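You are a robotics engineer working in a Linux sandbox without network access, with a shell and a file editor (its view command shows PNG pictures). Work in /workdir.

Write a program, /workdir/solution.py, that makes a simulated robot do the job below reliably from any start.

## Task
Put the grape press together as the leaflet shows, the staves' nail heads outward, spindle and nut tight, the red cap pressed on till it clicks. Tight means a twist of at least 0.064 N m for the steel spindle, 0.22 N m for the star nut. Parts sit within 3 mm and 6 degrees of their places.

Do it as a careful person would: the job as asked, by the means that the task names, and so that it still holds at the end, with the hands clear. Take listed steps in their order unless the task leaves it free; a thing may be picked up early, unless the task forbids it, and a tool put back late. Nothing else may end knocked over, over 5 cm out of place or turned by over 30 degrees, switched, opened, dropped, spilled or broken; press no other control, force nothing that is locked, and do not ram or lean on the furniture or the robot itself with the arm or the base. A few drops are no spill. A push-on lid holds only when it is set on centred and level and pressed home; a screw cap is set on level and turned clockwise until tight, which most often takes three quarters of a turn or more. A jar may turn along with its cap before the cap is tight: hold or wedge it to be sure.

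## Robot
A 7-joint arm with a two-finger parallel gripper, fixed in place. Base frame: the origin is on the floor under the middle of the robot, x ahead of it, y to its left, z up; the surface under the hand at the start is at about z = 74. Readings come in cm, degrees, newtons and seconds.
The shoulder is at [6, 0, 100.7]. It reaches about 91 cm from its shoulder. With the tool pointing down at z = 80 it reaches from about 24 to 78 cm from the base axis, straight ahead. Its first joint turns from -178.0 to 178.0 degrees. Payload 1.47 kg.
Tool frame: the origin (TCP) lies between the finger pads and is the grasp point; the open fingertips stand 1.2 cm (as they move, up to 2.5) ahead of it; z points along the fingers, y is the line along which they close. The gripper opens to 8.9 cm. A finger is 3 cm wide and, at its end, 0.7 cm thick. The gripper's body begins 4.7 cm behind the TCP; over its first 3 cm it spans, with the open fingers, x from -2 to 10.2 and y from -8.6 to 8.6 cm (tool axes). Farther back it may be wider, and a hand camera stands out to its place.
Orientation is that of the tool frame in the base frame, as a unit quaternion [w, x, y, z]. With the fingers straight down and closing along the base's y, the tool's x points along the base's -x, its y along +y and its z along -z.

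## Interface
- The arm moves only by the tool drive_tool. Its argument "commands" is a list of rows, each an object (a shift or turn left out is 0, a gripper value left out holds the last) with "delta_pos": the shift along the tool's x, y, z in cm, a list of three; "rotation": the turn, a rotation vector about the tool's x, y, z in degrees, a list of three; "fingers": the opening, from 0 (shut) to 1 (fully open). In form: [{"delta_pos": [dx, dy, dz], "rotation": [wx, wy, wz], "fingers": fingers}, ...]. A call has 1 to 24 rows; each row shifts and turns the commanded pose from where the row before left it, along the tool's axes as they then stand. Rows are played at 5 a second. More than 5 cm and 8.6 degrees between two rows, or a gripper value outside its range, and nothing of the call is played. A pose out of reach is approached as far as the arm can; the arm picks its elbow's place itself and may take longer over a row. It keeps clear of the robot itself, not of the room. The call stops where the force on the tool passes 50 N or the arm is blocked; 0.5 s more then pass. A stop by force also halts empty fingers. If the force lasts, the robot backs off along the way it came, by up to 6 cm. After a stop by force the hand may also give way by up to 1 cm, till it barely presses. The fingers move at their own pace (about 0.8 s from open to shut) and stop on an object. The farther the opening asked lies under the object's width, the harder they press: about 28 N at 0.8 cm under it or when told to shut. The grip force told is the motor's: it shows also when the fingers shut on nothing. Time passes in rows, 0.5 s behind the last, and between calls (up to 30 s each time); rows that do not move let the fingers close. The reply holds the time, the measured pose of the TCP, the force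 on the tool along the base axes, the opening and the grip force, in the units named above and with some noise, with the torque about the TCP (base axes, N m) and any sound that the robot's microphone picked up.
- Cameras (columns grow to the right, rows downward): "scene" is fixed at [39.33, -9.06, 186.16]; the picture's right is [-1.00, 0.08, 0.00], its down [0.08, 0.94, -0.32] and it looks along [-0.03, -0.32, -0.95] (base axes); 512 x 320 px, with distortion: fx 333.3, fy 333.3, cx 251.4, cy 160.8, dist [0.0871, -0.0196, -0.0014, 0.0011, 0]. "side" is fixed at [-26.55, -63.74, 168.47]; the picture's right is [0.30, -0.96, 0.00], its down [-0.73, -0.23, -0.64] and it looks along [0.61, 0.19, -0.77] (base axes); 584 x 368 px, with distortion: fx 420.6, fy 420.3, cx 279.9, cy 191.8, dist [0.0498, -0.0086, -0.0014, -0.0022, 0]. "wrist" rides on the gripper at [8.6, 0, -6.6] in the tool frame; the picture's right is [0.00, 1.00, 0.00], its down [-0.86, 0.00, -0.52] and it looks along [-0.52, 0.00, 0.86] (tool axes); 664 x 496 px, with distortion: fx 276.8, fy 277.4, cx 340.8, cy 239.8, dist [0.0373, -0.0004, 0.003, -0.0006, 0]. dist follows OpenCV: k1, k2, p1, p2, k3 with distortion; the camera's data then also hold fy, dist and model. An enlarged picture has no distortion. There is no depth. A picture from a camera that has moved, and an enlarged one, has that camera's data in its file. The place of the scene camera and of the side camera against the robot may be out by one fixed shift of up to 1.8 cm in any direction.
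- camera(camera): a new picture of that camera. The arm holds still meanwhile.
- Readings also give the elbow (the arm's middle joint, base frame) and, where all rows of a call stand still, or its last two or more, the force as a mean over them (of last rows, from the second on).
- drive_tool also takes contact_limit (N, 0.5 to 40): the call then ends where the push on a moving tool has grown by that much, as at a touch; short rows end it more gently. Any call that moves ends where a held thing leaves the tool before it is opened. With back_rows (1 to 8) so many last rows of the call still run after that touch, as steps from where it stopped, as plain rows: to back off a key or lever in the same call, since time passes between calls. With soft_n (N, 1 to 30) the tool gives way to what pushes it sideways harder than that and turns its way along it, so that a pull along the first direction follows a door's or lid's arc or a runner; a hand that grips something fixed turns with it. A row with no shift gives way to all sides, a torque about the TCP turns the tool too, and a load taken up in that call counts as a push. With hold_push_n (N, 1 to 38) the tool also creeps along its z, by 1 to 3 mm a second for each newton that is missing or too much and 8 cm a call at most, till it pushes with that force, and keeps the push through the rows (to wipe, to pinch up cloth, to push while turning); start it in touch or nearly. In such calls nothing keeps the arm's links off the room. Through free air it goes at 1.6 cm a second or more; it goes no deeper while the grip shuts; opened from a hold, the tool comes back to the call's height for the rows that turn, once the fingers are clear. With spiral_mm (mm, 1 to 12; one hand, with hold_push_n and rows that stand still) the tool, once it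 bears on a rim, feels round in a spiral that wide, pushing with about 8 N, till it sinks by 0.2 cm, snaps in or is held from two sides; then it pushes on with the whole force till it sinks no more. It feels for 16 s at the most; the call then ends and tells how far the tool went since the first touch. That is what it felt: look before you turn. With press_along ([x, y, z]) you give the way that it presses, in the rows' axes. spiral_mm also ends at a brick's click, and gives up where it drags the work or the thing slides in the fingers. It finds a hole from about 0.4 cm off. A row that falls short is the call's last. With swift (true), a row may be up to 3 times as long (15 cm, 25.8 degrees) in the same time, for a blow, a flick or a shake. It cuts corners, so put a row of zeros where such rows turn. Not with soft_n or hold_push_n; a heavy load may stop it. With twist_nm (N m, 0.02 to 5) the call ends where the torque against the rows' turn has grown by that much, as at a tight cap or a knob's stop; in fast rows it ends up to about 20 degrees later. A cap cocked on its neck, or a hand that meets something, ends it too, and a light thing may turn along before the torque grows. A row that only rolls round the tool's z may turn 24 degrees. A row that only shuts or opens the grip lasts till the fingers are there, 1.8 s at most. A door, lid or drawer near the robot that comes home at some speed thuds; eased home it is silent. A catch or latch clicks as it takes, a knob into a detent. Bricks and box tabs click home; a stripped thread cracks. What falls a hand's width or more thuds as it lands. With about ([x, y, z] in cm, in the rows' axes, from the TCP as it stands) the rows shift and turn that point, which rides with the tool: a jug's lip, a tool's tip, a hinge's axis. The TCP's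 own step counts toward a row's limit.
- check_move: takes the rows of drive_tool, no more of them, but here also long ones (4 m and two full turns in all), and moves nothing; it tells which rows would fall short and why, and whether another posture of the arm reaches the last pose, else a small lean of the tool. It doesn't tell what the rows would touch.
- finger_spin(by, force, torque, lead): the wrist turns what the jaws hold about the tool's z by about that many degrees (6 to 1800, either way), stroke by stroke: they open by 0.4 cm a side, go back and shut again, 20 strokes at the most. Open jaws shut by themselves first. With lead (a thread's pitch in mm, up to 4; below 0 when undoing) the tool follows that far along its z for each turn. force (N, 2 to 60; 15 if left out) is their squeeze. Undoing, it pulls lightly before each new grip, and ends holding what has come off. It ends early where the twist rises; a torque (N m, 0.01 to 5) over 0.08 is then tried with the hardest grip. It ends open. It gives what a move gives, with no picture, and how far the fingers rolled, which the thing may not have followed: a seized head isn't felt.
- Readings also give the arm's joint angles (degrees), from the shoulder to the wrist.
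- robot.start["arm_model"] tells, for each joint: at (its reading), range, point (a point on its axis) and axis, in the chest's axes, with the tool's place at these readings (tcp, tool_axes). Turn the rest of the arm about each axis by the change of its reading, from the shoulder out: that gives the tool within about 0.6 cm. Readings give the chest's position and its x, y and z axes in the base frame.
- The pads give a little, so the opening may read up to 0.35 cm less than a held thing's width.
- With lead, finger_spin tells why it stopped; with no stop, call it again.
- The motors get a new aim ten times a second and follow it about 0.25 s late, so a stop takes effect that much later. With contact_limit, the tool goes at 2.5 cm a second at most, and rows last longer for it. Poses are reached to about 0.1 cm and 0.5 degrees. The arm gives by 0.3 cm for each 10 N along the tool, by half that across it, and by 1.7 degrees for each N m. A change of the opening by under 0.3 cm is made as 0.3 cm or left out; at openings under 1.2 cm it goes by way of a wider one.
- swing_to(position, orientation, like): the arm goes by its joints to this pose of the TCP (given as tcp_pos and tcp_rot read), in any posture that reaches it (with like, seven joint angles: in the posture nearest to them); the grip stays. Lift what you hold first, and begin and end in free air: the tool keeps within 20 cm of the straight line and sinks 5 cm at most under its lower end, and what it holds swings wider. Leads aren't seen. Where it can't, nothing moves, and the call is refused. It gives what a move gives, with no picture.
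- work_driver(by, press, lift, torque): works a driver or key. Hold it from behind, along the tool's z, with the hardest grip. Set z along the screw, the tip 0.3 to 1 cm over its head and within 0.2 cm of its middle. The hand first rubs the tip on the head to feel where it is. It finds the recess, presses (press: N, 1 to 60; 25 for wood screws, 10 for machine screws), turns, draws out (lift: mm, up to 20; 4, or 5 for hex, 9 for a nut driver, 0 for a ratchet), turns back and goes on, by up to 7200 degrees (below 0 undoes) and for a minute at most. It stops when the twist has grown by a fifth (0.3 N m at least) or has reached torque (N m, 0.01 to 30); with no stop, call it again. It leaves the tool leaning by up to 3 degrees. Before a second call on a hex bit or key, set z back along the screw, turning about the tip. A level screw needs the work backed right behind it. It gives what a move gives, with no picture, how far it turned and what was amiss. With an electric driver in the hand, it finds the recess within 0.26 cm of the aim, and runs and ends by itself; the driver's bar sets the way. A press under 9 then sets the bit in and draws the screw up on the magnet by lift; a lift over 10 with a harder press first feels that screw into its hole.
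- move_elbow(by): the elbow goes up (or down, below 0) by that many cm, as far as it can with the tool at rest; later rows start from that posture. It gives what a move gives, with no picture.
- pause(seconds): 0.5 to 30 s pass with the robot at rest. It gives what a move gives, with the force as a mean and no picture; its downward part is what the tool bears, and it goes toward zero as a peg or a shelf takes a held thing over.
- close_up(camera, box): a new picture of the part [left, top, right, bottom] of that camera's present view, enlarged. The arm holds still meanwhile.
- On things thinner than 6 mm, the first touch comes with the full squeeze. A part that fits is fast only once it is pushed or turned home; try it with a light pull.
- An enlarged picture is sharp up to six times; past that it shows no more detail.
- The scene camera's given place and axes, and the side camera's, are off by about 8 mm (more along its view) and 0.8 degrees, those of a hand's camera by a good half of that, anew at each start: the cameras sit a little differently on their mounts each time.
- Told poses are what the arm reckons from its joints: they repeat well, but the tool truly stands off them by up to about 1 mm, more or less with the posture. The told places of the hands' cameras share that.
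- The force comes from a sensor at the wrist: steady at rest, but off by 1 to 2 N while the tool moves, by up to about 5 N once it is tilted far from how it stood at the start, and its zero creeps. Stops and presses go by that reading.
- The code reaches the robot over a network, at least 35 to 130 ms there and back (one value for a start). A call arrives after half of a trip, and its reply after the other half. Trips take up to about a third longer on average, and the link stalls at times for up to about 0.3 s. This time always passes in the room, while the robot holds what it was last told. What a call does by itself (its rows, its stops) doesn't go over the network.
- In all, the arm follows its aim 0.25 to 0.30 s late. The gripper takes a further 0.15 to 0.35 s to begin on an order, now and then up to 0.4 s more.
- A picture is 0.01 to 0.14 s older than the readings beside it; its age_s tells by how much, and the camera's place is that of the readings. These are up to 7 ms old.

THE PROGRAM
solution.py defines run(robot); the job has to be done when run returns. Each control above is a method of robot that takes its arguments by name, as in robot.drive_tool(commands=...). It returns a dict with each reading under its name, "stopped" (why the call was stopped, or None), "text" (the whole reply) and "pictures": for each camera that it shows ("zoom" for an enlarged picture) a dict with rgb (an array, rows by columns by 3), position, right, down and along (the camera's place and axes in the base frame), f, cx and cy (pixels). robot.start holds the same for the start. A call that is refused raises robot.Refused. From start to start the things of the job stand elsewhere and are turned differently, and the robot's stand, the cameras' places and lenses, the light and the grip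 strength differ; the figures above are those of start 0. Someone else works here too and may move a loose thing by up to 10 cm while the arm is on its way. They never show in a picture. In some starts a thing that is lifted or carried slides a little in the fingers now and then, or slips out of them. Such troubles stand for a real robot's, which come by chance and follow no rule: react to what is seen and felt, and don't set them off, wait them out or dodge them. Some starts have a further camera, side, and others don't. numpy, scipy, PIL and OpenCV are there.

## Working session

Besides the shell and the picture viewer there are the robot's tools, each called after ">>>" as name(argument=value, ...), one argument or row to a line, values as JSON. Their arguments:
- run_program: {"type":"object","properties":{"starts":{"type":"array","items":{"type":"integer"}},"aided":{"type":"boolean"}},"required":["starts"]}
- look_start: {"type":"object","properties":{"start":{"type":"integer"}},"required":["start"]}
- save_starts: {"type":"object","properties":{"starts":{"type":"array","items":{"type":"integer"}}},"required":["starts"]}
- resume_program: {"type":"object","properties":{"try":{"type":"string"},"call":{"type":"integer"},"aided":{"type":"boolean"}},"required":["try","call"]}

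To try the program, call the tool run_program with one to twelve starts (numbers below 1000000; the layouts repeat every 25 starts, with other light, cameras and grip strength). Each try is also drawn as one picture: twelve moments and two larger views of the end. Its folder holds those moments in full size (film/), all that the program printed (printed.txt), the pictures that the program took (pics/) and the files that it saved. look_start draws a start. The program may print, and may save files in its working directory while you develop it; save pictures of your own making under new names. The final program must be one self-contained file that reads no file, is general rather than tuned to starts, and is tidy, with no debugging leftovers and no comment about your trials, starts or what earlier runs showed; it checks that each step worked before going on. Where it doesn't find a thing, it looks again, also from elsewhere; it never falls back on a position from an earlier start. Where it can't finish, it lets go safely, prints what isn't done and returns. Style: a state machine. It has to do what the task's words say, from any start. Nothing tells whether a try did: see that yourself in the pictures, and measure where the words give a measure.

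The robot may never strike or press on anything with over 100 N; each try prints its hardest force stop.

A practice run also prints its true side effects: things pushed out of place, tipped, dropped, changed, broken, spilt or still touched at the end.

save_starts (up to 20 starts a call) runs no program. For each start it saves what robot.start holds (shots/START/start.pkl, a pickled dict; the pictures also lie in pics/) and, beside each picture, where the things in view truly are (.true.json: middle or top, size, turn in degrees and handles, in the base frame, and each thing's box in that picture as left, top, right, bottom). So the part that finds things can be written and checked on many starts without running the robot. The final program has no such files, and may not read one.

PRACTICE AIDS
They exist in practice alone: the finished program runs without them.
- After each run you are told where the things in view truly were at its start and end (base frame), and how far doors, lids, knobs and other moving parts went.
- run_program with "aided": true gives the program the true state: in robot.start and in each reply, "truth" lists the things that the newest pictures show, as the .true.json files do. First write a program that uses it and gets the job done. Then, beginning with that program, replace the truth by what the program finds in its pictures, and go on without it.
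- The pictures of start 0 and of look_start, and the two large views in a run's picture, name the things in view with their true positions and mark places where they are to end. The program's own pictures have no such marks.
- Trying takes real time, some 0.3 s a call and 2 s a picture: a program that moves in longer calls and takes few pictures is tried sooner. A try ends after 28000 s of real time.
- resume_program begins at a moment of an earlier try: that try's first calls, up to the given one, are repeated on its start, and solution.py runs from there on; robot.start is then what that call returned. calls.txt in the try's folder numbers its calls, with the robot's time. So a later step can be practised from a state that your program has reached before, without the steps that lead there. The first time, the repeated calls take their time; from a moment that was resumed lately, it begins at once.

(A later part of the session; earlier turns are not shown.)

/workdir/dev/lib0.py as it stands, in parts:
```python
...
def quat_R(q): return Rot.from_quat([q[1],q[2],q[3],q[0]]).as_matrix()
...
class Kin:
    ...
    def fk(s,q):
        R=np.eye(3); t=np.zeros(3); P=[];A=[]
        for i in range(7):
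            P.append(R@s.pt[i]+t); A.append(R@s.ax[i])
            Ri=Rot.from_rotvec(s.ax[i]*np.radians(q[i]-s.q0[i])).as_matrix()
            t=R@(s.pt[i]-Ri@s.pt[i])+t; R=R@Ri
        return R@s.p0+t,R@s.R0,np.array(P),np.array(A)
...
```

>>> run_program(
  starts=[4],
  aided=true,
)

```text
start 4: the program ran to its end; ended at 297 s after 239 calls; force stops 0; side effects: none; picture: runs/006_start4/film.png
truly, at the start (base frame, cm): press pan middle [57.5, 6.4, 78.3], turned -94.0 degrees; oak stave middle [47.0, 41.0, 79.2], turned -80.0 degrees; oak stave middle [51.9, 41.9, 79.2], turned -80.0 degrees; oak stave middle [56.8, 42.8, 79.2], turned -80.0 degrees; oak stave middle [61.7, 43.7, 79.2], turned -80.0 degrees; oak stave middle [66.7, 44.6, 79.2], turned -80.0 degrees; oak stave middle [47.9, 36.1, 79.2], turned -80.0 degrees; oak stave middle [52.8, 37.0, 79.2], turned -80.0 degrees; oak stave middle [57.7, 37.9, 79.2], turned -80.0 degrees; oak stave middle [62.6, 38.8, 79.2], turned -80.0 degrees; oak stave middle [67.6, 39.7, 79.2], turned -80.0 degrees; drain grid middle [67.6, -23.6, 75.7], turned -87.0 degrees; iron hoop middle [38.2, 17.5, 74.7], turned -86.0 degrees; pressing board middle [54.7, -19.2, 78.0], turned -157.0 degrees; pressing board middle [56.0, -32.8, 78.0], turned -123.0 degrees; thrust plate middle [39.7, -1.6, 74.5], turned -75.0 degrees
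truly, at the end (base frame, cm): press pan middle [57.5, 6.4, 78.3], turned -94.0 degrees; oak stave middle [47.0, 41.0, 79.2], turned -80.0 degrees; oak stave middle [51.9, 41.9, 79.2], turned -80.0 degrees; oak stave middle [56.8, 42.8, 79.2], turned -80.0 degrees; oak stave middle [61.7, 43.7, 79.2], turned -80.0 degrees; oak stave middle [66.7, 44.6, 79.2], turned -80.0 degrees; oak stave middle [47.9, 36.1, 79.2], turned -80.0 degrees; oak stave middle [52.8, 37.0, 79.2], turned -80.0 degrees; oak stave middle [57.7, 37.9, 79.2], turned -80.0 degrees; oak stave middle [62.6, 38.8, 79.2], turned -80.0 degrees; oak stave middle [67.6, 39.7, 79.2], turned -80.0 degrees; drain grid middle [67.6, -23.6, 75.7], turned -87.0 degrees; iron hoop middle [38.2, 17.5, 74.7], turned -86.0 degrees; pressing board middle [54.7, -19.2, 78.0], turned -157.0 degrees; pressing board middle [56.0, -32.8, 78.0], turned -123.0 degrees; thrust plate middle [39.7, -1.6, 74.5], turned -75.0 degrees
.09] [36.9, -56.8, -1.8, 173.4, -26.4, 59.8, -93.6] 157.6 3.3
refused it found no way there; nothing moved
cap 120 [-0.06 -0.02  0.04] [-0.08  0.21  0.04] [-0.3, -43.2, -0.1, 161.3, -22.8, 58.5, 85.7] 165.5 3.8
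cap -110 [-0.01 -0.02  0.03] [ 0.32 -0.25 -0.04] [6.0, -19.7, -1.2, 145.4, -9.0, 60.7, -45.5] 172.1 3.7
cap -35 [-0.09  0.03  0.  ] [-0.14  0.21  0.04] [37.8, -72.4, -2.1, 177.6, -24.8, 75.2, -86.6] 177.2 3.2
refused it found no way there; nothing moved
cup 120 [ 0.02 -0.02 -0.03] [ 0.05 -0.21  0.13] [-17.0, -36.6, 1.3, 156.2, -22.1, 55.9, 83.9] 185.8 4.9
cup -110 [-0.12  0.01 -0.01] [ 0.04  0.2  -0.34] [-8.4, -14.6, -1.5, 139.2, -9.2, 62.2, -46.6] 192.5 4.6
cup -35 [ 0.03 -0.02 -0.02] [ 0.33 -0.13 -0.18] [11.2, -62.6, -2.7, 175.6, -26.2, 62.7, -95.6] 197.8 3.7
nut 40 [ 0.03 -0.02 -0.01] [ 0.09  0.13 -0.07] [-28.8, -19.2, 1.2, 143.7, 0.5, 55.6, 133.5] 206.5 6.5
nut 120 [ 0.06 -0.   -0.01] [ 0.   -0.1  -0.27] [-13.6, -16.7, 1.0, 142.9, -24.6, 49.0, 84.7] 211.7 4.1
nut -110 [-0.    0.01  0.06] [ 0.07 -0.14  0.26] [-2.4, 1.3, -4.3, 124.2, -9.3, 60.4, -50.5] 218.5 5.6
nut -35 [-0.08  0.06  0.05] [-0.    0.15 -0.15] [4.8, -39.4, -0.1, 166.1, -27.3, 45.8, -100.8] 224.2 4.5
spin 40 [ 0.01  0.08 -0.05] [0.34 0.12 0.18] [-41.5, -9.4, -0.3, 124.3, 0.1, 65.3, 134.8] 233.0 5.1
spin 120 [-0.07 -0.08 -0.01] [ 0.1  -0.03 -0.04] [-32.2, -7.7, 3.5, 124.3, -21.4, 57.5, 78.6] 237.8 3.0
spin -110 [-0.07 -0.01 -0.  ] [-0.07 -0.2  -0.13] [-28.1, 10.3, 4.9, 103.0, -9.6, 72.4, -53.0] 244.1 3.9
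spin -35 [ 0.03  0.02 -0.  ] [ 0.21 -0.08 -0.2 ] [-15.1, -26.6, -2.9, 150.0, -26.2, 46.2, -109.4] 249.1 3.3
board 40 [-0.03 -0.01  0.02] [-0.11 -0.02 -0.07] [-28.0, 2.7, 2.0, 116.0, -0.2, 61.2, 135.7] 258.0 5.2
board 120 [-0.02 -0.01 -0.02] [ 0.09  0.01 -0.09] [-21.1, 4.7, 6.7, 115.3, -23.4, 54.4, 80.1] 263.1 3.9
board -110 [-0.01 -0.07  0.01] [0.12 0.01 0.26] [-12.0, 22.5, 2.7, 91.0, -9.9, 72.0, -54.7] 269.5 3.9
board -35 [-0.   -0.06  0.07] [ 0.14 -0.06  0.02] [-6.0, -12.2, -0.9, 143.1, -27.9, 37.7, -109.7] 274.7 3.4
grid 40 [ 0.01 -0.06  0.02] [-0.09 -0.13 -0.04] [-23.3, 30.3, -1.7, 81.7, 0.9, 67.9, 135.9] 283.9 5.1
grid 120 [-0.    0.03 -0.03] [-0.01 -0.01 -0.23] [-13.8, 32.0, -1.7, 81.0, -20.1, 60.2, 75.0] 289.2 3.3
no ik [ 73.37073076 -16.95279404  91.78378436] [-10.33731726  63.96539741  -2.05926628  26.2262847   -6.79303393
  94.68972238 -60.8648274 ] 0.04891211937439697
grid -35 [-0.06  0.02 -0.05] [-0.01 -0.21 -0.16] [-11.7, 12.7, 2.2, 118.0, -27.7, 36.9, -113.0] 297.2 4.3
```

```bash
cd /workdir; cat > dev/mont.py <<'EOF'
import pickle, numpy as np, cv2, sys
def mont(ims,cols=2,out='/workdir/tmp/m.png',size=None,labels=None,rgb=True):
    size=size or (ims[0].shape[1],ims[0].shape[0])
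    ims=[cv2.resize(np.ascontiguousarray(i),size,interpolation=cv2.INTER_AREA if i.shape[1]>size[0] else cv2.INTER_CUBIC) for i in ims]
    if labels:
        for i,l in zip(ims,labels): cv2.putText(i,str(l),(4,16),0,0.55,(255,255,0),2)
    while len(ims)%cols: ims.append(ims[0]*0)
    m=np.vstack([np.hstack(ims[i:i+cols]) for i in range(0,len(ims),cols)])
    cv2.imwrite(out,m[:,:,::-1] if rgb else m)
if __name__=='__main__':
    S=pickle.load(open(sys.argv[1]+'/shots.pkl','rb'))
    sel=[(i,s) for i,s in enumerate(S) if s[0] in sys.argv[2].split(',')]
    cols=int(sys.argv[3]) if len(sys.argv)>3 else 2
    mont([s[1]['rgb'] for i,s in sel],cols,labels=[i for i,s in sel],size=(664,496),out='/workdir/tmp/'+(sys.argv[4] if len(sys.argv)>4 else 'm')+'.png')
EOF
python3 dev/mont.py runs/006_start4 pan 2 a; python3 dev/mont.py runs/006_start4 rack,spout 3 b
```

```text
(no output)
```

View /workdir/tmp/a.png

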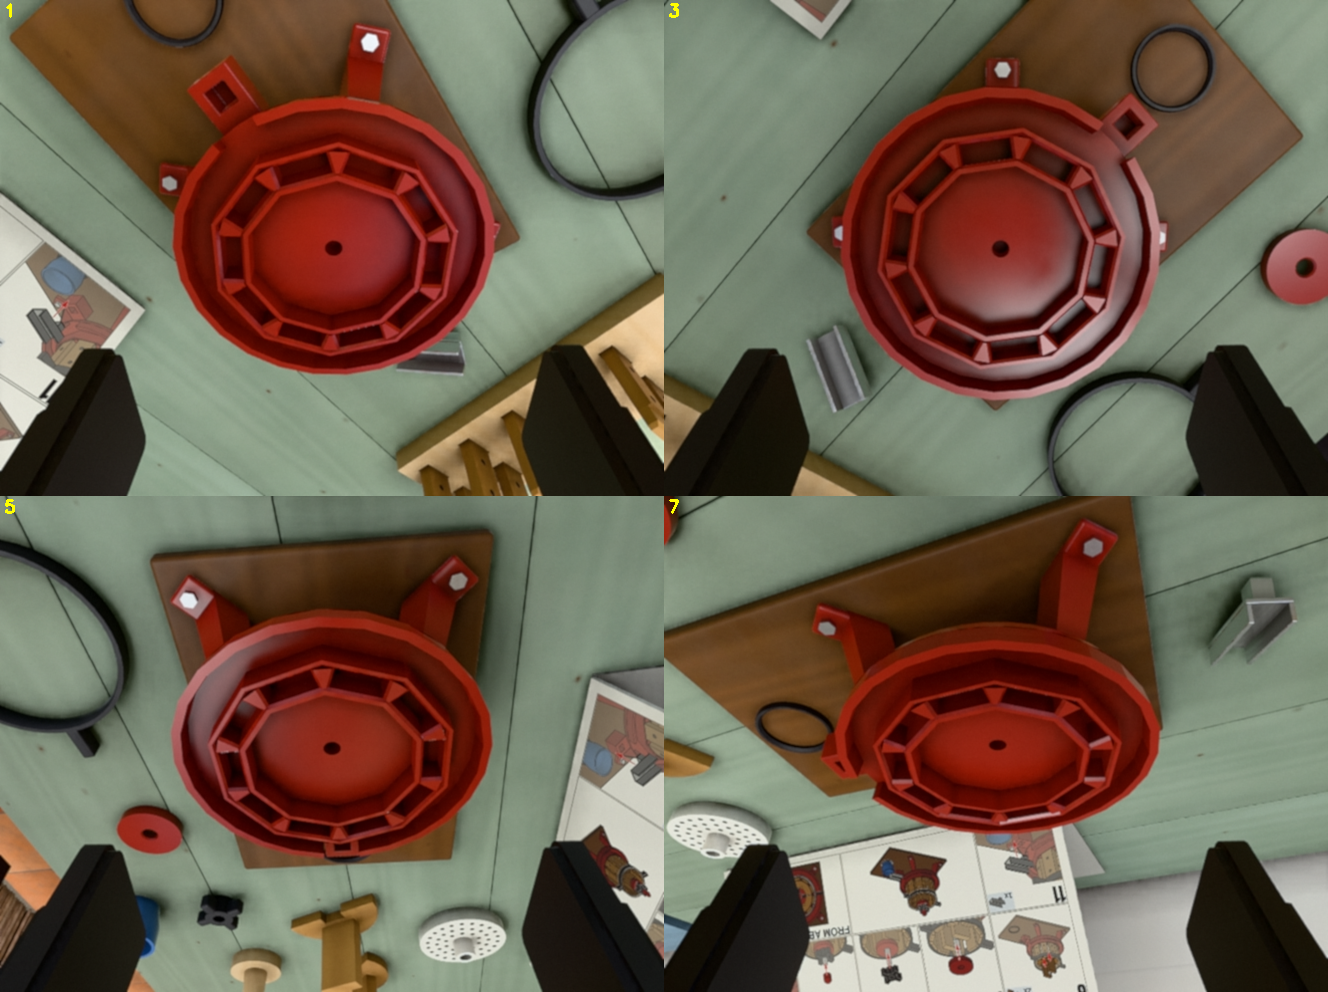

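View /workdir/tmp/b.png

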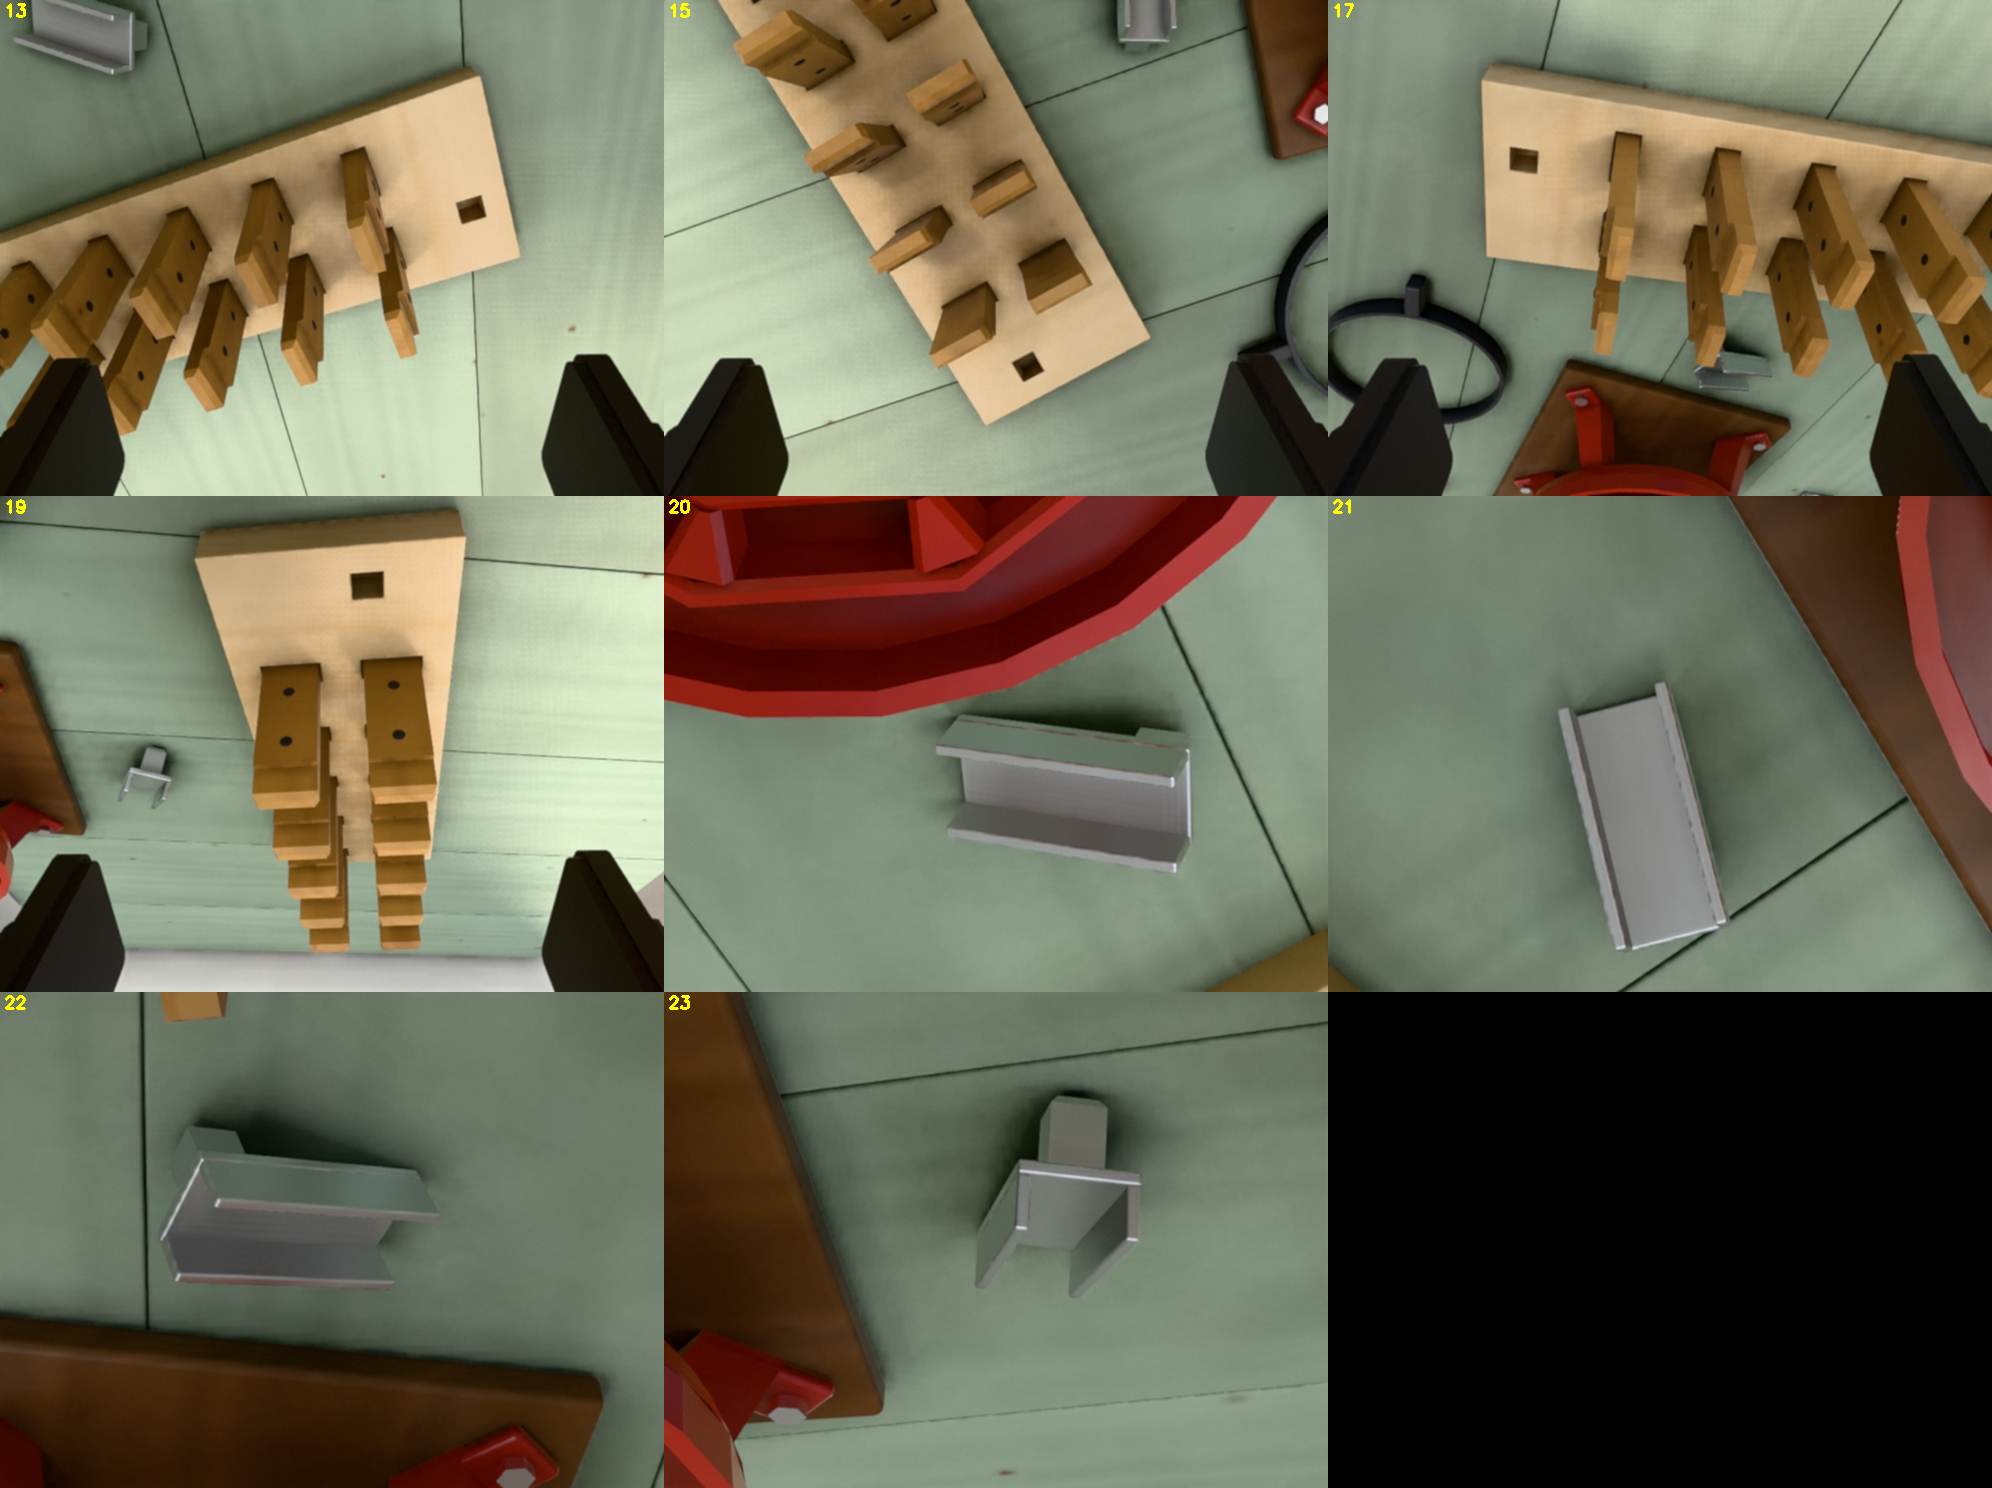

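```bash
cd /workdir; python3 dev/mont.py runs/006_start4 hoop,plate,cap,cup,nut 5 a; python3 dev/mont.py runs/006_start4 spin,board,grid 4 b; python3 -c "
import cv2
for n in 'ab':
    i=cv2.imread(f'tmp/{n}.png'); cv2.imwrite(f'tmp/{n}.png',cv2.resize(i,None,fx=1900/i.shape[1],fy=1900/i.shape[1],interpolation=cv2.INTER_AREA))"
```

```text
(no output)
```

View /workdir/tmp/a.png

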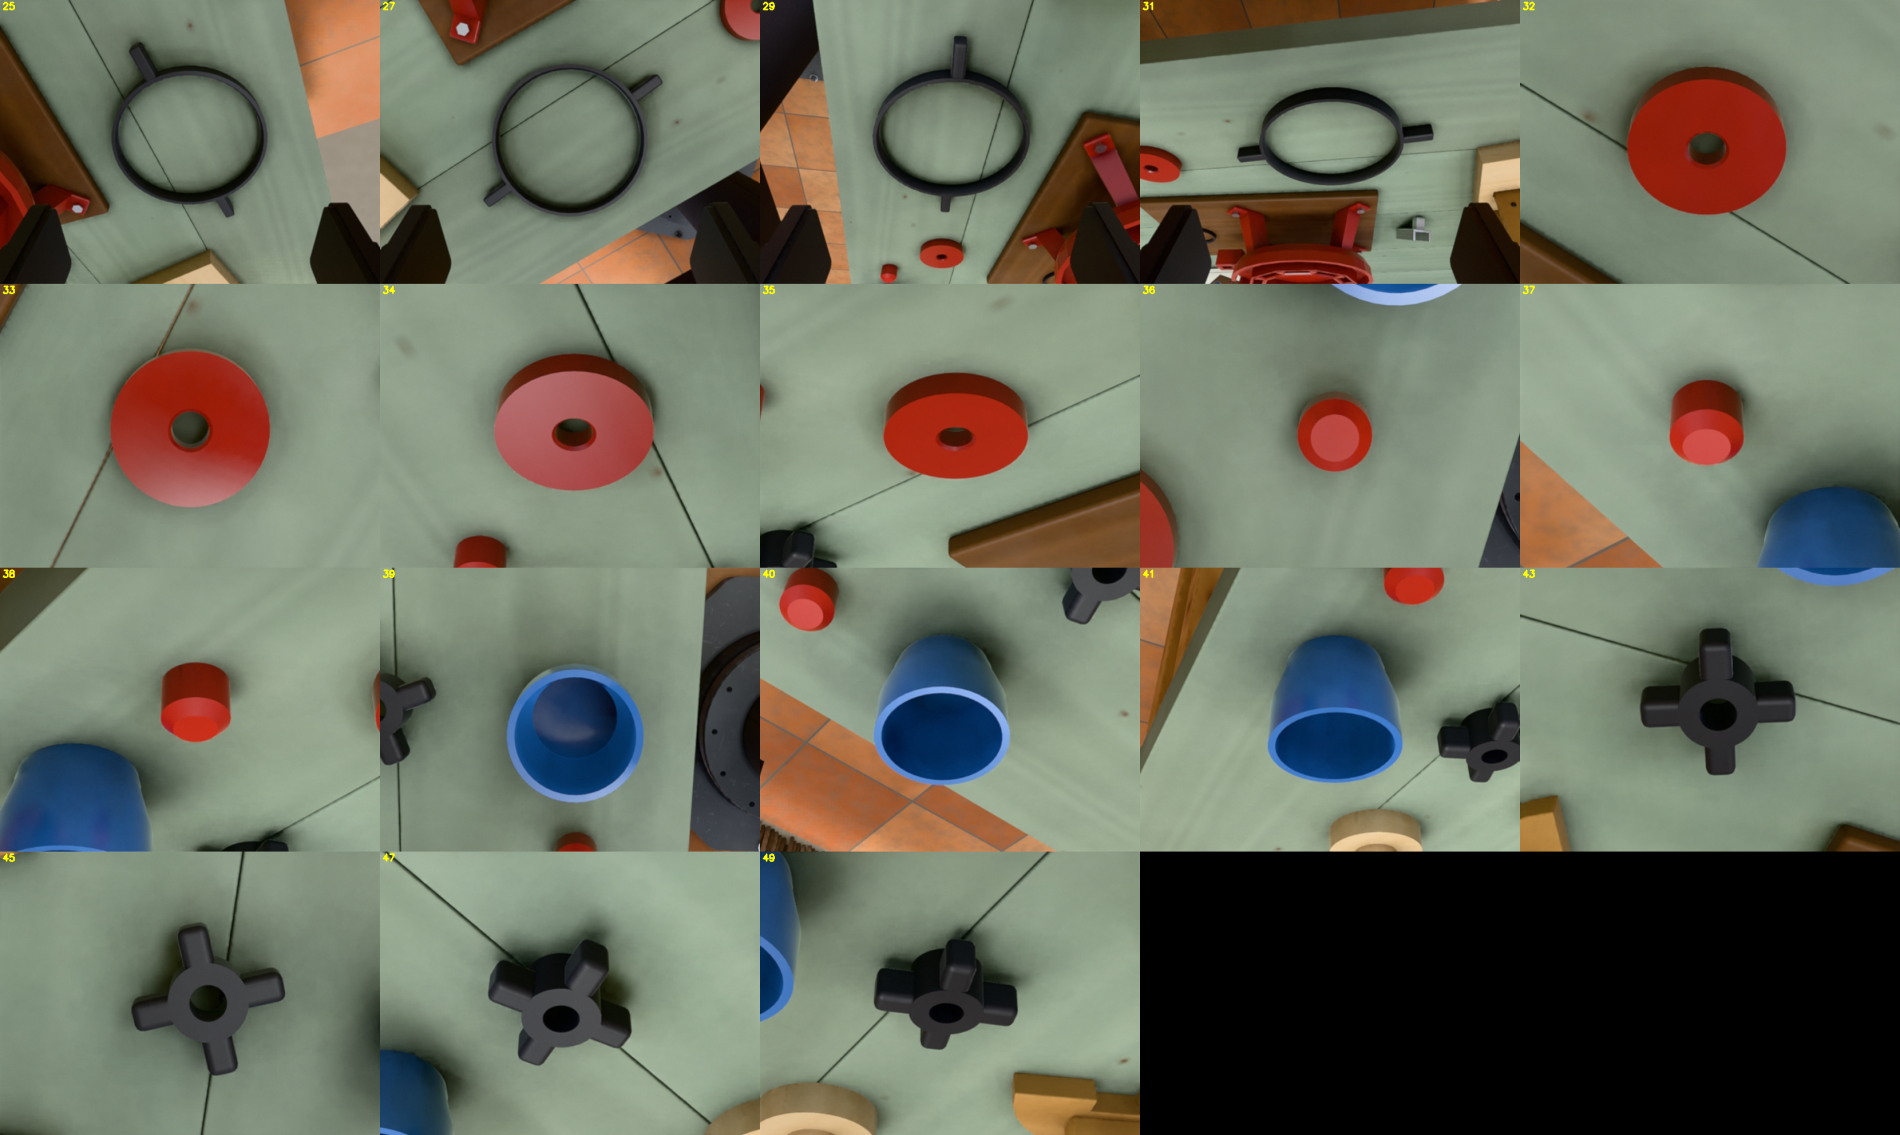

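View /workdir/tmp/b.png

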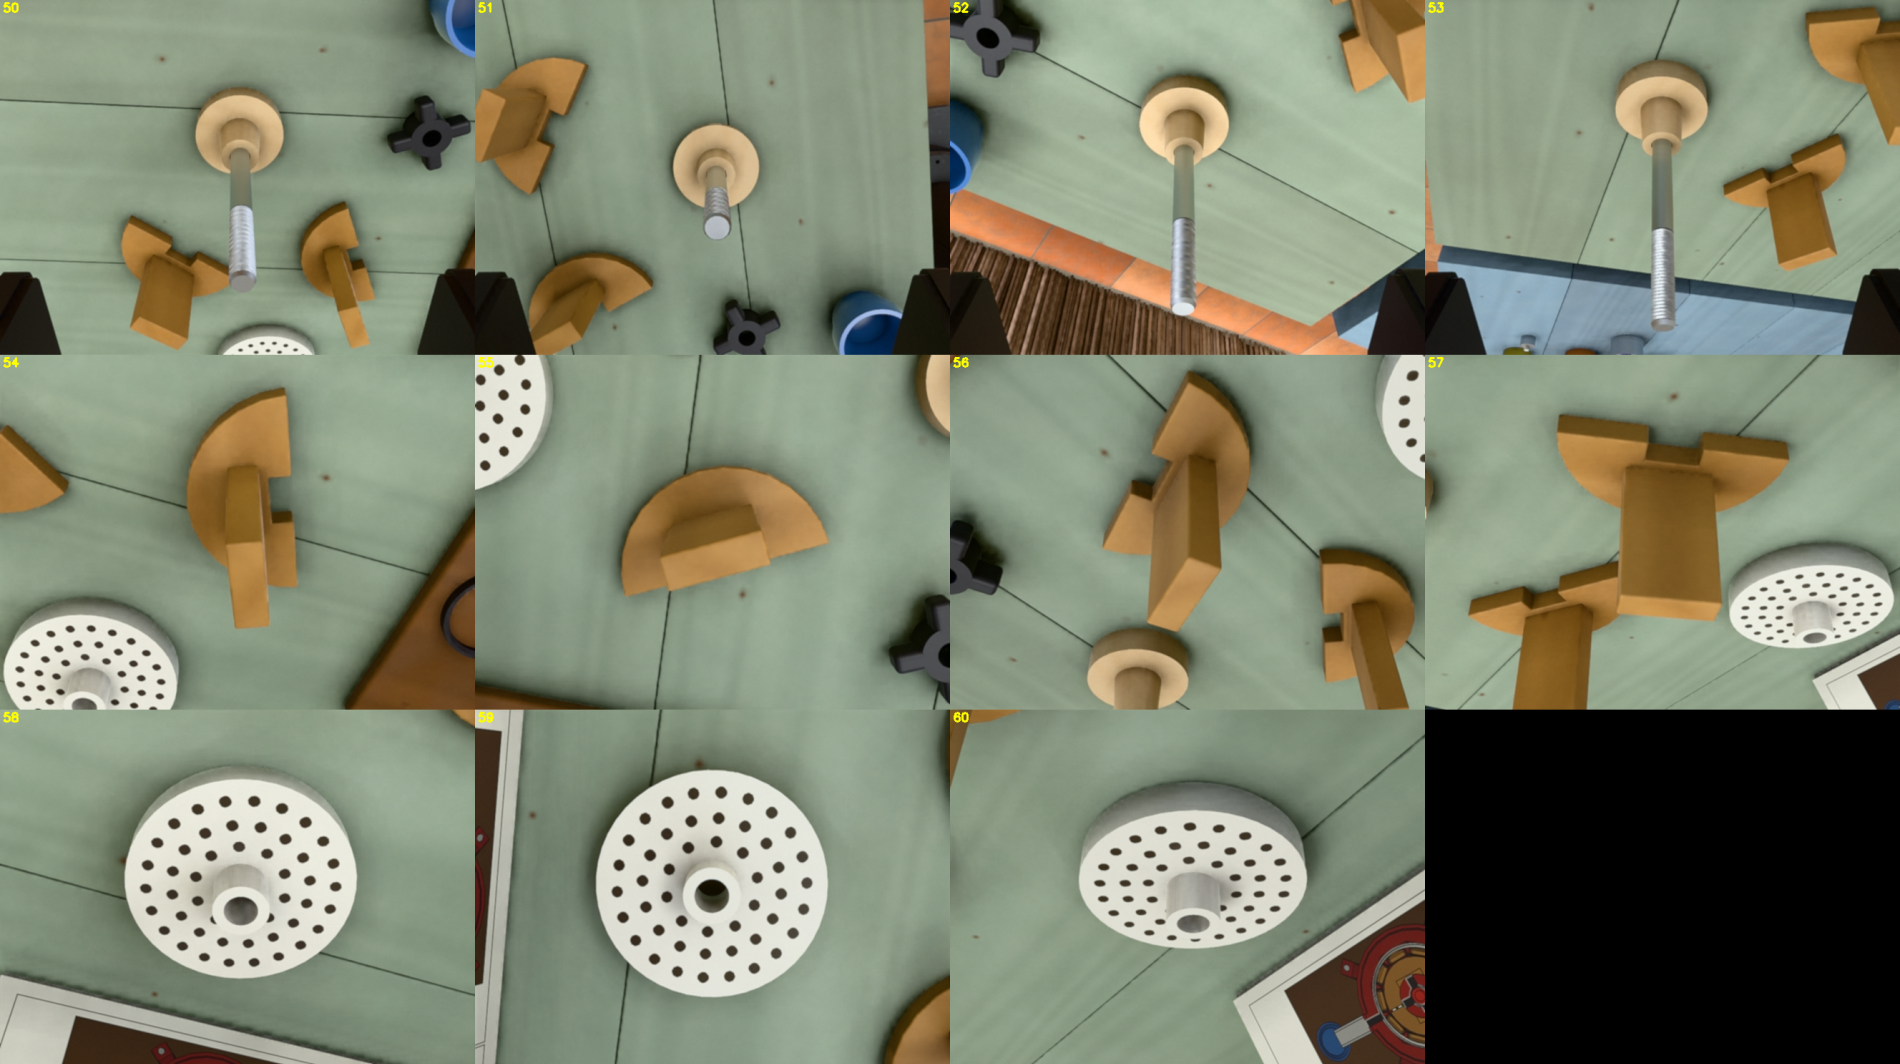

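```bash
cd /workdir; python3 -c "
import sys; sys.path.insert(0,'dev')
from lib0 import *
import cv2
np.set_printoptions(precision=3,suppress=True)
ims=[]
for s in range(12):
    d=pickle.load(open(f'shots/{s}/start.pkl','rb'))
    p=d['pictures']['wrist']; R=quat_R(d['tcp_rot']); t=np.array(d['tcp_pos'])
    Rc=R.T@np.array([p['right'],p['down'],p['along']]).T
    print(s,R.T@(p['position']-t),Rc[:,0],Rc[:,2],p['f'],p['fy'],p['cx'],p['cy'],p['dist'])
S=pickle.load(open('runs/006_start4/shots.pkl','rb'))
for n,p,t,R,q in S[:12]:
    Rc=R.T@np.array([p['right'],p['down'],p['along']]).T
    print(n,R.T@(p['position']-t),Rc[:,0],Rc[:,2],p['f'],p['cx'],p['cy'],p['rgb'].shape)
"
```

```text
0 [ 8.52  0.   -6.76] [-0.003  1.     0.001] [-0.517 -0.002  0.856] 276.8 277.4 340.8 239.8 [ 0.037 -0.     0.003 -0.001  0.   ]
1 [ 8.59 -0.09 -6.76] [0.    1.    0.001] [-0.518 -0.001  0.856] 276.8 277.4 340.8 239.8 [ 0.037 -0.     0.003 -0.001  0.   ]
2 [ 8.49   0.043 -6.78 ] [ 0.001  1.    -0.   ] [-0.515  0.001  0.857] 276.8 277.4 340.8 239.8 [ 0.037 -0.     0.003 -0.001  0.   ]
3 [ 8.7  -0.13 -6.75] [ 0.001  1.    -0.   ] [-0.518  0.001  0.856] 276.8 277.4 340.8 239.8 [ 0.037 -0.     0.003 -0.001  0.   ]
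4 [ 8.767 -0.03  -6.758] [-0.002  1.    -0.002] [-0.517  0.     0.856] 276.8 277.4 340.8 239.8 [ 0.037 -0.     0.003 -0.001  0.   ]
5 [ 8.54  0.05 -6.76] [0. 1. 0.] [-0.518  0.     0.856] 276.8 277.4 340.8 239.8 [ 0.037 -0.     0.003 -0.001  0.   ]
6 [ 8.51 -0.01 -6.76] [ 0.     1.    -0.001] [-0.517  0.001  0.856] 276.8 277.4 340.8 239.8 [ 0.037 -0.     0.003 -0.001  0.   ]
7 [ 8.38 -0.08 -6.49] [-0.     1.     0.002] [-0.519 -0.002  0.855] 276.8 277.4 340.8 239.8 [ 0.037 -0.     0.003 -0.001  0.   ]
8 [ 8.54 -0.01 -6.76] [-0.     1.     0.001] [-0.517 -0.001  0.856] 276.8 277.4 340.8 239.8 [ 0.037 -0.     0.003 -0.001  0.   ]
9 [ 8.613  0.134 -6.762] [0.002 1.    0.001] [-0.517  0.     0.856] 276.8 277.4 340.8 239.8 [ 0.037 -0.     0.003 -0.001  0.   ]
10 [ 8.7    0.109 -6.81 ] [-0.001  1.    -0.001] [-0.518  0.     0.855] 276.8 277.4 340.8 239.8 [ 0.037 -0.     0.003 -0.001  0.   ]
11 [ 8.51   0.024 -6.8  ] [0.001 1.    0.001] [-0.517 -0.     0.856] 276.8 277.4 340.8 239.8 [ 0.037 -0.     0.003 -0.001  0.   ]
pan_full [ 8.739  0.021 -6.739] [-0.002  1.    -0.001] [-0.518  0.     0.855] 276.8 340.8 239.8 (496, 664, 3)
pan [ 8.739  0.021 -6.739] [-0.002  1.    -0.001] [-0.518  0.     0.855] 506.1 333.8 250.6 (498, 664, 3)
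pan_full [ 8.635  0.085 -6.736] [0.    1.    0.001] [-0.518 -0.     0.856] 276.8 340.8 239.8 (496, 664, 3)
pan [ 8.642  0.092 -6.734] [0.    1.    0.001] [-0.518 -0.     0.856] 506.1 333.8 250.6 (498, 664, 3)
pan_full [ 8.579 -0.087 -6.736] [-0.001  1.     0.002] [-0.517 -0.002  0.856] 276.8 340.8 239.8 (496, 664, 3)
pan [ 8.579 -0.087 -6.736] [-0.001  1.     0.002] [-0.517 -0.002  0.856] 506.1 333.8 250.6 (498, 664, 3)
pan_full [ 8.687 -0.09  -6.795] [-0.  1. -0.] [-0.516  0.     0.857] 276.8 340.8 239.8 (496, 664, 3)
pan [ 8.69  -0.08  -6.796] [-0.  1. -0.] [-0.516  0.     0.857] 506.1 333.8 250.6 (498, 664, 3)
base [ 8.768  0.064 -6.714] [-0.002  1.    -0.   ] [-0.518 -0.001  0.855] 561.0 333.1 249.5 (498, 664, 3)
base [ 8.664  0.121 -6.775] [-0.001  1.     0.   ] [-0.518 -0.001  0.855] 561.0 333.1 249.5 (498, 664, 3)
base [ 8.574 -0.098 -6.741] [-0.003  1.     0.   ] [-0.517 -0.002  0.856] 561.0 333.1 249.5 (498, 664, 3)
base [ 8.684 -0.104 -6.746] [-0.001  1.    -0.001] [-0.517  0.     0.856] 561.0 333.1 249.5 (498, 664, 3)
```

```bash
cd /workdir; python3 -c "
import sys; sys.path.insert(0,'dev')
from lib0 import *
import cv2
np.set_printoptions(precision=3,suppress=True,linewidth=200)
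S=pickle.load(open('runs/006_start4/shots.pkl','rb'))
k=Kin(pickle.load(open('shots/4/start.pkl','rb')))
S=[s for s in S if 'full' not in s[0]]
A=np.vstack([np.hstack([R,np.eye(3)]) for n,p,t,R,q in S]); b=np.concatenate([p['position']-t for n,p,t,R,q in S])
x=np.linalg.lstsq(A,b,rcond=None)[0]; print(x); r=(b-A@x).reshape(-1,3); print(r.std(0))
Rm=Rot.from_matrix([R.T@np.array([p['right'],p['down'],p['along']]).T for n,p,t,R,q in S]).mean().as_matrix()
for (n,p,t,R,q),rr in zip(S,r):
    C=np.array([p['right'],p['down'],p['along']]).T
    print(n,rr+x[3:],Rot.from_matrix(C@(R@Rm).T).as_rotvec(degrees=True),k.fk(q)[0]-t,Rot.from_matrix(k.fk(q)[1]@R.T).as_rotvec(degrees=True),t)
"
```

```text
[ 8.644  0.005 -6.639 -0.096 -0.043  0.108]
[0.016 0.014 0.017]
pan [-0.07  -0.064  0.1  ] [ 0.097  0.021 -0.039] [ 0.017  0.004 -0.048] [0.037 0.044 0.029] [ 53.81   6.04 100.09]
pan [-0.088 -0.034  0.088] [0.016 0.025 0.115] [-0.043 -0.035 -0.025] [-0.017  0.043  0.117] [ 57.99  11.56 101.32]
pan [-0.097 -0.036  0.106] [0.051 0.113 0.009] [ 0.012 -0.012 -0.043] [-0.029  0.075  0.016] [59.29 21.51 98.62]
pan [-0.126 -0.039  0.129] [0.03  0.101 0.071] [ 0.005 -0.067 -0.012] [-0.025  0.09   0.006] [45.54 16.63 96.13]
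base [-0.133 -0.034  0.075] [ 0.065 -0.051 -0.034] [ 0.003 -0.037 -0.035] [ 0.01  -0.046 -0.101] [52.95 -3.72 95.38]
base [-0.115 -0.033  0.134] [0.042 0.011 0.05 ] [ 0.012 -0.026  0.021] [ 0.024 -0.053  0.032] [57.35  0.33 96.34]
base [-0.114 -0.014  0.113] [ 0.012 -0.012 -0.087] [ 0.006 -0.022 -0.07 ] [-0.075 -0.004 -0.026] [60.54  8.18 94.09]
base [-0.125 -0.045  0.084] [0.035 0.031 0.049] [-0.006 -0.026 -0.036] [ 0.034  0.043 -0.026] [47.71  6.87 91.9 ]
rack [-0.091 -0.041  0.085] [ 0.05   0.095 -0.012] [ 0.017 -0.001  0.057] [ 0.012 -0.009  0.003] [49.05 32.72 96.39]
rack [-0.101 -0.015  0.105] [-0.031  0.011  0.043] [-0.022  0.024  0.042] [ 0.024 -0.022  0.024] [49.63 38.59 97.33]
rack [-0.108 -0.05   0.121] [0.044 0.09  0.089] [ 0.083 -0.043 -0.02 ] [-0.036  0.024  0.084] [46.84 46.71 95.11]
rack [-0.082 -0.024  0.108] [ 0.086  0.082 -0.037] [-0.01   0.013 -0.069] [0.009 0.075 0.062] [38.07 37.19 92.88]
spout [-0.092 -0.066  0.093] [ 0.074  0.025 -0.001] [ 0.036 -0.051  0.009] [ 0.036 -0.009 -0.04 ] [57.6  18.35 95.83]
spout [-0.09  -0.054  0.122] [ 0.029  0.063 -0.021] [-0.03   0.018  0.034] [0.008 0.058 0.055] [61.3  25.27 97.24]
spout [-0.071 -0.031  0.119] [ 0.037  0.087 -0.054] [ 0.057 -0.084  0.022] [-0.     0.056 -0.109] [60.04 37.02 94.13]
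spout [-0.107 -0.05   0.107] [0.032 0.068 0.094] [ 0.033 -0.025  0.044] [ 0.012 -0.039  0.143] [46.06 28.18 91.34]
hoop [-0.083 -0.025  0.091] [0.097 0.015 0.077] [ 0.04  -0.008  0.03 ] [ 0.041 -0.078  0.095] [36.04 12.06 92.2 ]
hoop [-0.094 -0.052  0.122] [0.112 0.048 0.018] [ 0.015 -0.034 -0.017] [0.019 0.047 0.003] [37.86 17.75 93.1 ]
hoop [-0.104 -0.037  0.089] [0.068 0.024 0.036] [ 0.064 -0.017 -0.014] [ 0.01  -0.032  0.039] [36.92 26.16 90.8 ]
hoop [-0.091 -0.041  0.125] [-0.015  0.065 -0.05 ] [ 0.048 -0.01   0.053] [-0.007 -0.005 -0.024] [24.44 19.04 90.01]
plate [-0.113 -0.032  0.122] [ 0.06   0.015 -0.086] [ 0.017 -0.058 -0.002] [-0.034  0.003 -0.072] [34.99 -5.07 91.88]
plate [-0.076 -0.052  0.1  ] [ 0.076  0.152 -0.07 ] [-0.033 -0.043 -0.061] [ 0.039  0.189 -0.131] [39.5  -1.27 92.83]
plate [-0.088 -0.069  0.096] [ 0.084  0.072 -0.046] [ 0.05   0.002 -0.006] [ 0.02   0.008 -0.029] [43.03  6.53 90.58]
plate [-0.075 -0.05   0.083] [-0.009 -0.053 -0.077] [ 0.019 -0.03  -0.045] [-0.131 -0.094 -0.059] [28.54  7.07 90.04]
cap [-0.085 -0.018  0.072] [ 0.124 -0.032  0.024] [ 0.038  0.013 -0.039] [ 0.075 -0.083  0.023] [33.23 -6.82 93.37]
cap [-0.092 -0.05   0.095] [ 0.063  0.072 -0.079] [ 0.052 -0.012  0.028] [-0.042 -0.034 -0.008] [38.4   0.02 91.11]
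cap [-0.089 -0.047  0.127] [ 0.079 -0.015  0.014] [ 0.01  -0.035 -0.045] [ 0.025  0.003 -0.118] [24.64  3.07 90.  ]
cup [-0.106 -0.043  0.099] [-0.036  0.055 -0.06 ] [-0.03  -0.027 -0.03 ] [-0.041  0.024 -0.113] [ 33.61 -14.3   94.3 ]
cup [-0.087 -0.073  0.114] [ 0.082  0.02  -0.052] [ 0.01  -0.05  -0.004] [ 0.038  0.006 -0.105] [40.03 -8.8  92.07]
cup [-0.095 -0.031  0.13 ] [ 0.065  0.07  -0.023] [-0.005 -0.004 -0.029] [-0.021  0.079 -0.034] [28.15 -3.95 89.98]
nut [-0.068 -0.016  0.117] [ 0.026 -0.009 -0.003] [ 0.014 -0.039  0.021] [-0.029 -0.041  0.005] [ 37.46 -16.39  92.36]
nut [-0.108 -0.069  0.123] [ 0.079  0.032 -0.038] [-0.011 -0.089  0.039] [ 0.01  -0.045 -0.143] [ 43.   -14.09  93.32]
nut [-0.1   -0.051  0.119] [0.058 0.086 0.002] [ 0.006 -0.07   0.014] [-0.029  0.012 -0.061] [48.82 -7.89 91.14]
nut [-0.092 -0.035  0.108] [0.02  0.056 0.04 ] [ 0.018 -0.019 -0.015] [ 0.03  -0.024 -0.024] [35.49 -3.26 90.05]
spin [-0.077 -0.03   0.105] [-0.006 -0.032 -0.089] [-0.033 -0.074  0.039] [-0.099 -0.061 -0.206] [ 37.54 -28.07  98.32]
spin [-0.082 -0.042  0.095] [0.078 0.012 0.017] [-0.007 -0.031  0.007] [-0.019 -0.001  0.012] [ 43.38 -27.46  99.32]
spin [-0.068 -0.041  0.13 ] [0.127 0.093 0.022] [ 0.011 -0.087  0.012] [ 0.045  0.054 -0.132] [ 50.68 -22.97  97.08]
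spin [-0.114 -0.048  0.1  ] [0.124 0.016 0.045] [ 0.015 -0.007 -0.011] [ 0.1   -0.09   0.006] [ 39.66 -16.44  94.9 ]
board [-0.085 -0.057  0.138] [ 0.052  0.017 -0.018] [ 0.041 -0.062  0.008] [-0.003 -0.03  -0.039] [ 49.1  -21.07  95.39]
board [-0.091 -0.056  0.124] [ 0.032  0.06  -0.043] [-0.01  -0.105  0.004] [ 0.012 -0.002 -0.159] [ 54.62 -18.8   96.31]
board [-0.118 -0.044  0.119] [0.071 0.006 0.033] [ 0.021 -0.055  0.066] [-0.022 -0.106 -0.006] [ 60.52 -12.68  94.09]
board [-0.094 -0.042  0.106] [ 0.045  0.017 -0.084] [ 0.009 -0.068 -0.005] [ 0.004 -0.074 -0.124] [48.1  -9.29 91.97]
grid [-0.09  -0.041  0.085] [0.086 0.003 0.068] [-0.032 -0.087 -0.048] [ 0.027  0.046 -0.023] [ 62.06 -25.58  93.09]
grid [-0.12  -0.057  0.124] [ 0.049  0.078 -0.024] [-0.039 -0.027  0.002] [-0.036  0.052  0.009] [ 67.53 -23.16  94.  ]
grid [-0.11  -0.052  0.125] [0.07  0.07  0.035] [-0.026 -0.009 -0.023] [0.016 0.091 0.037] [ 60.55 -13.23  89.95]
```

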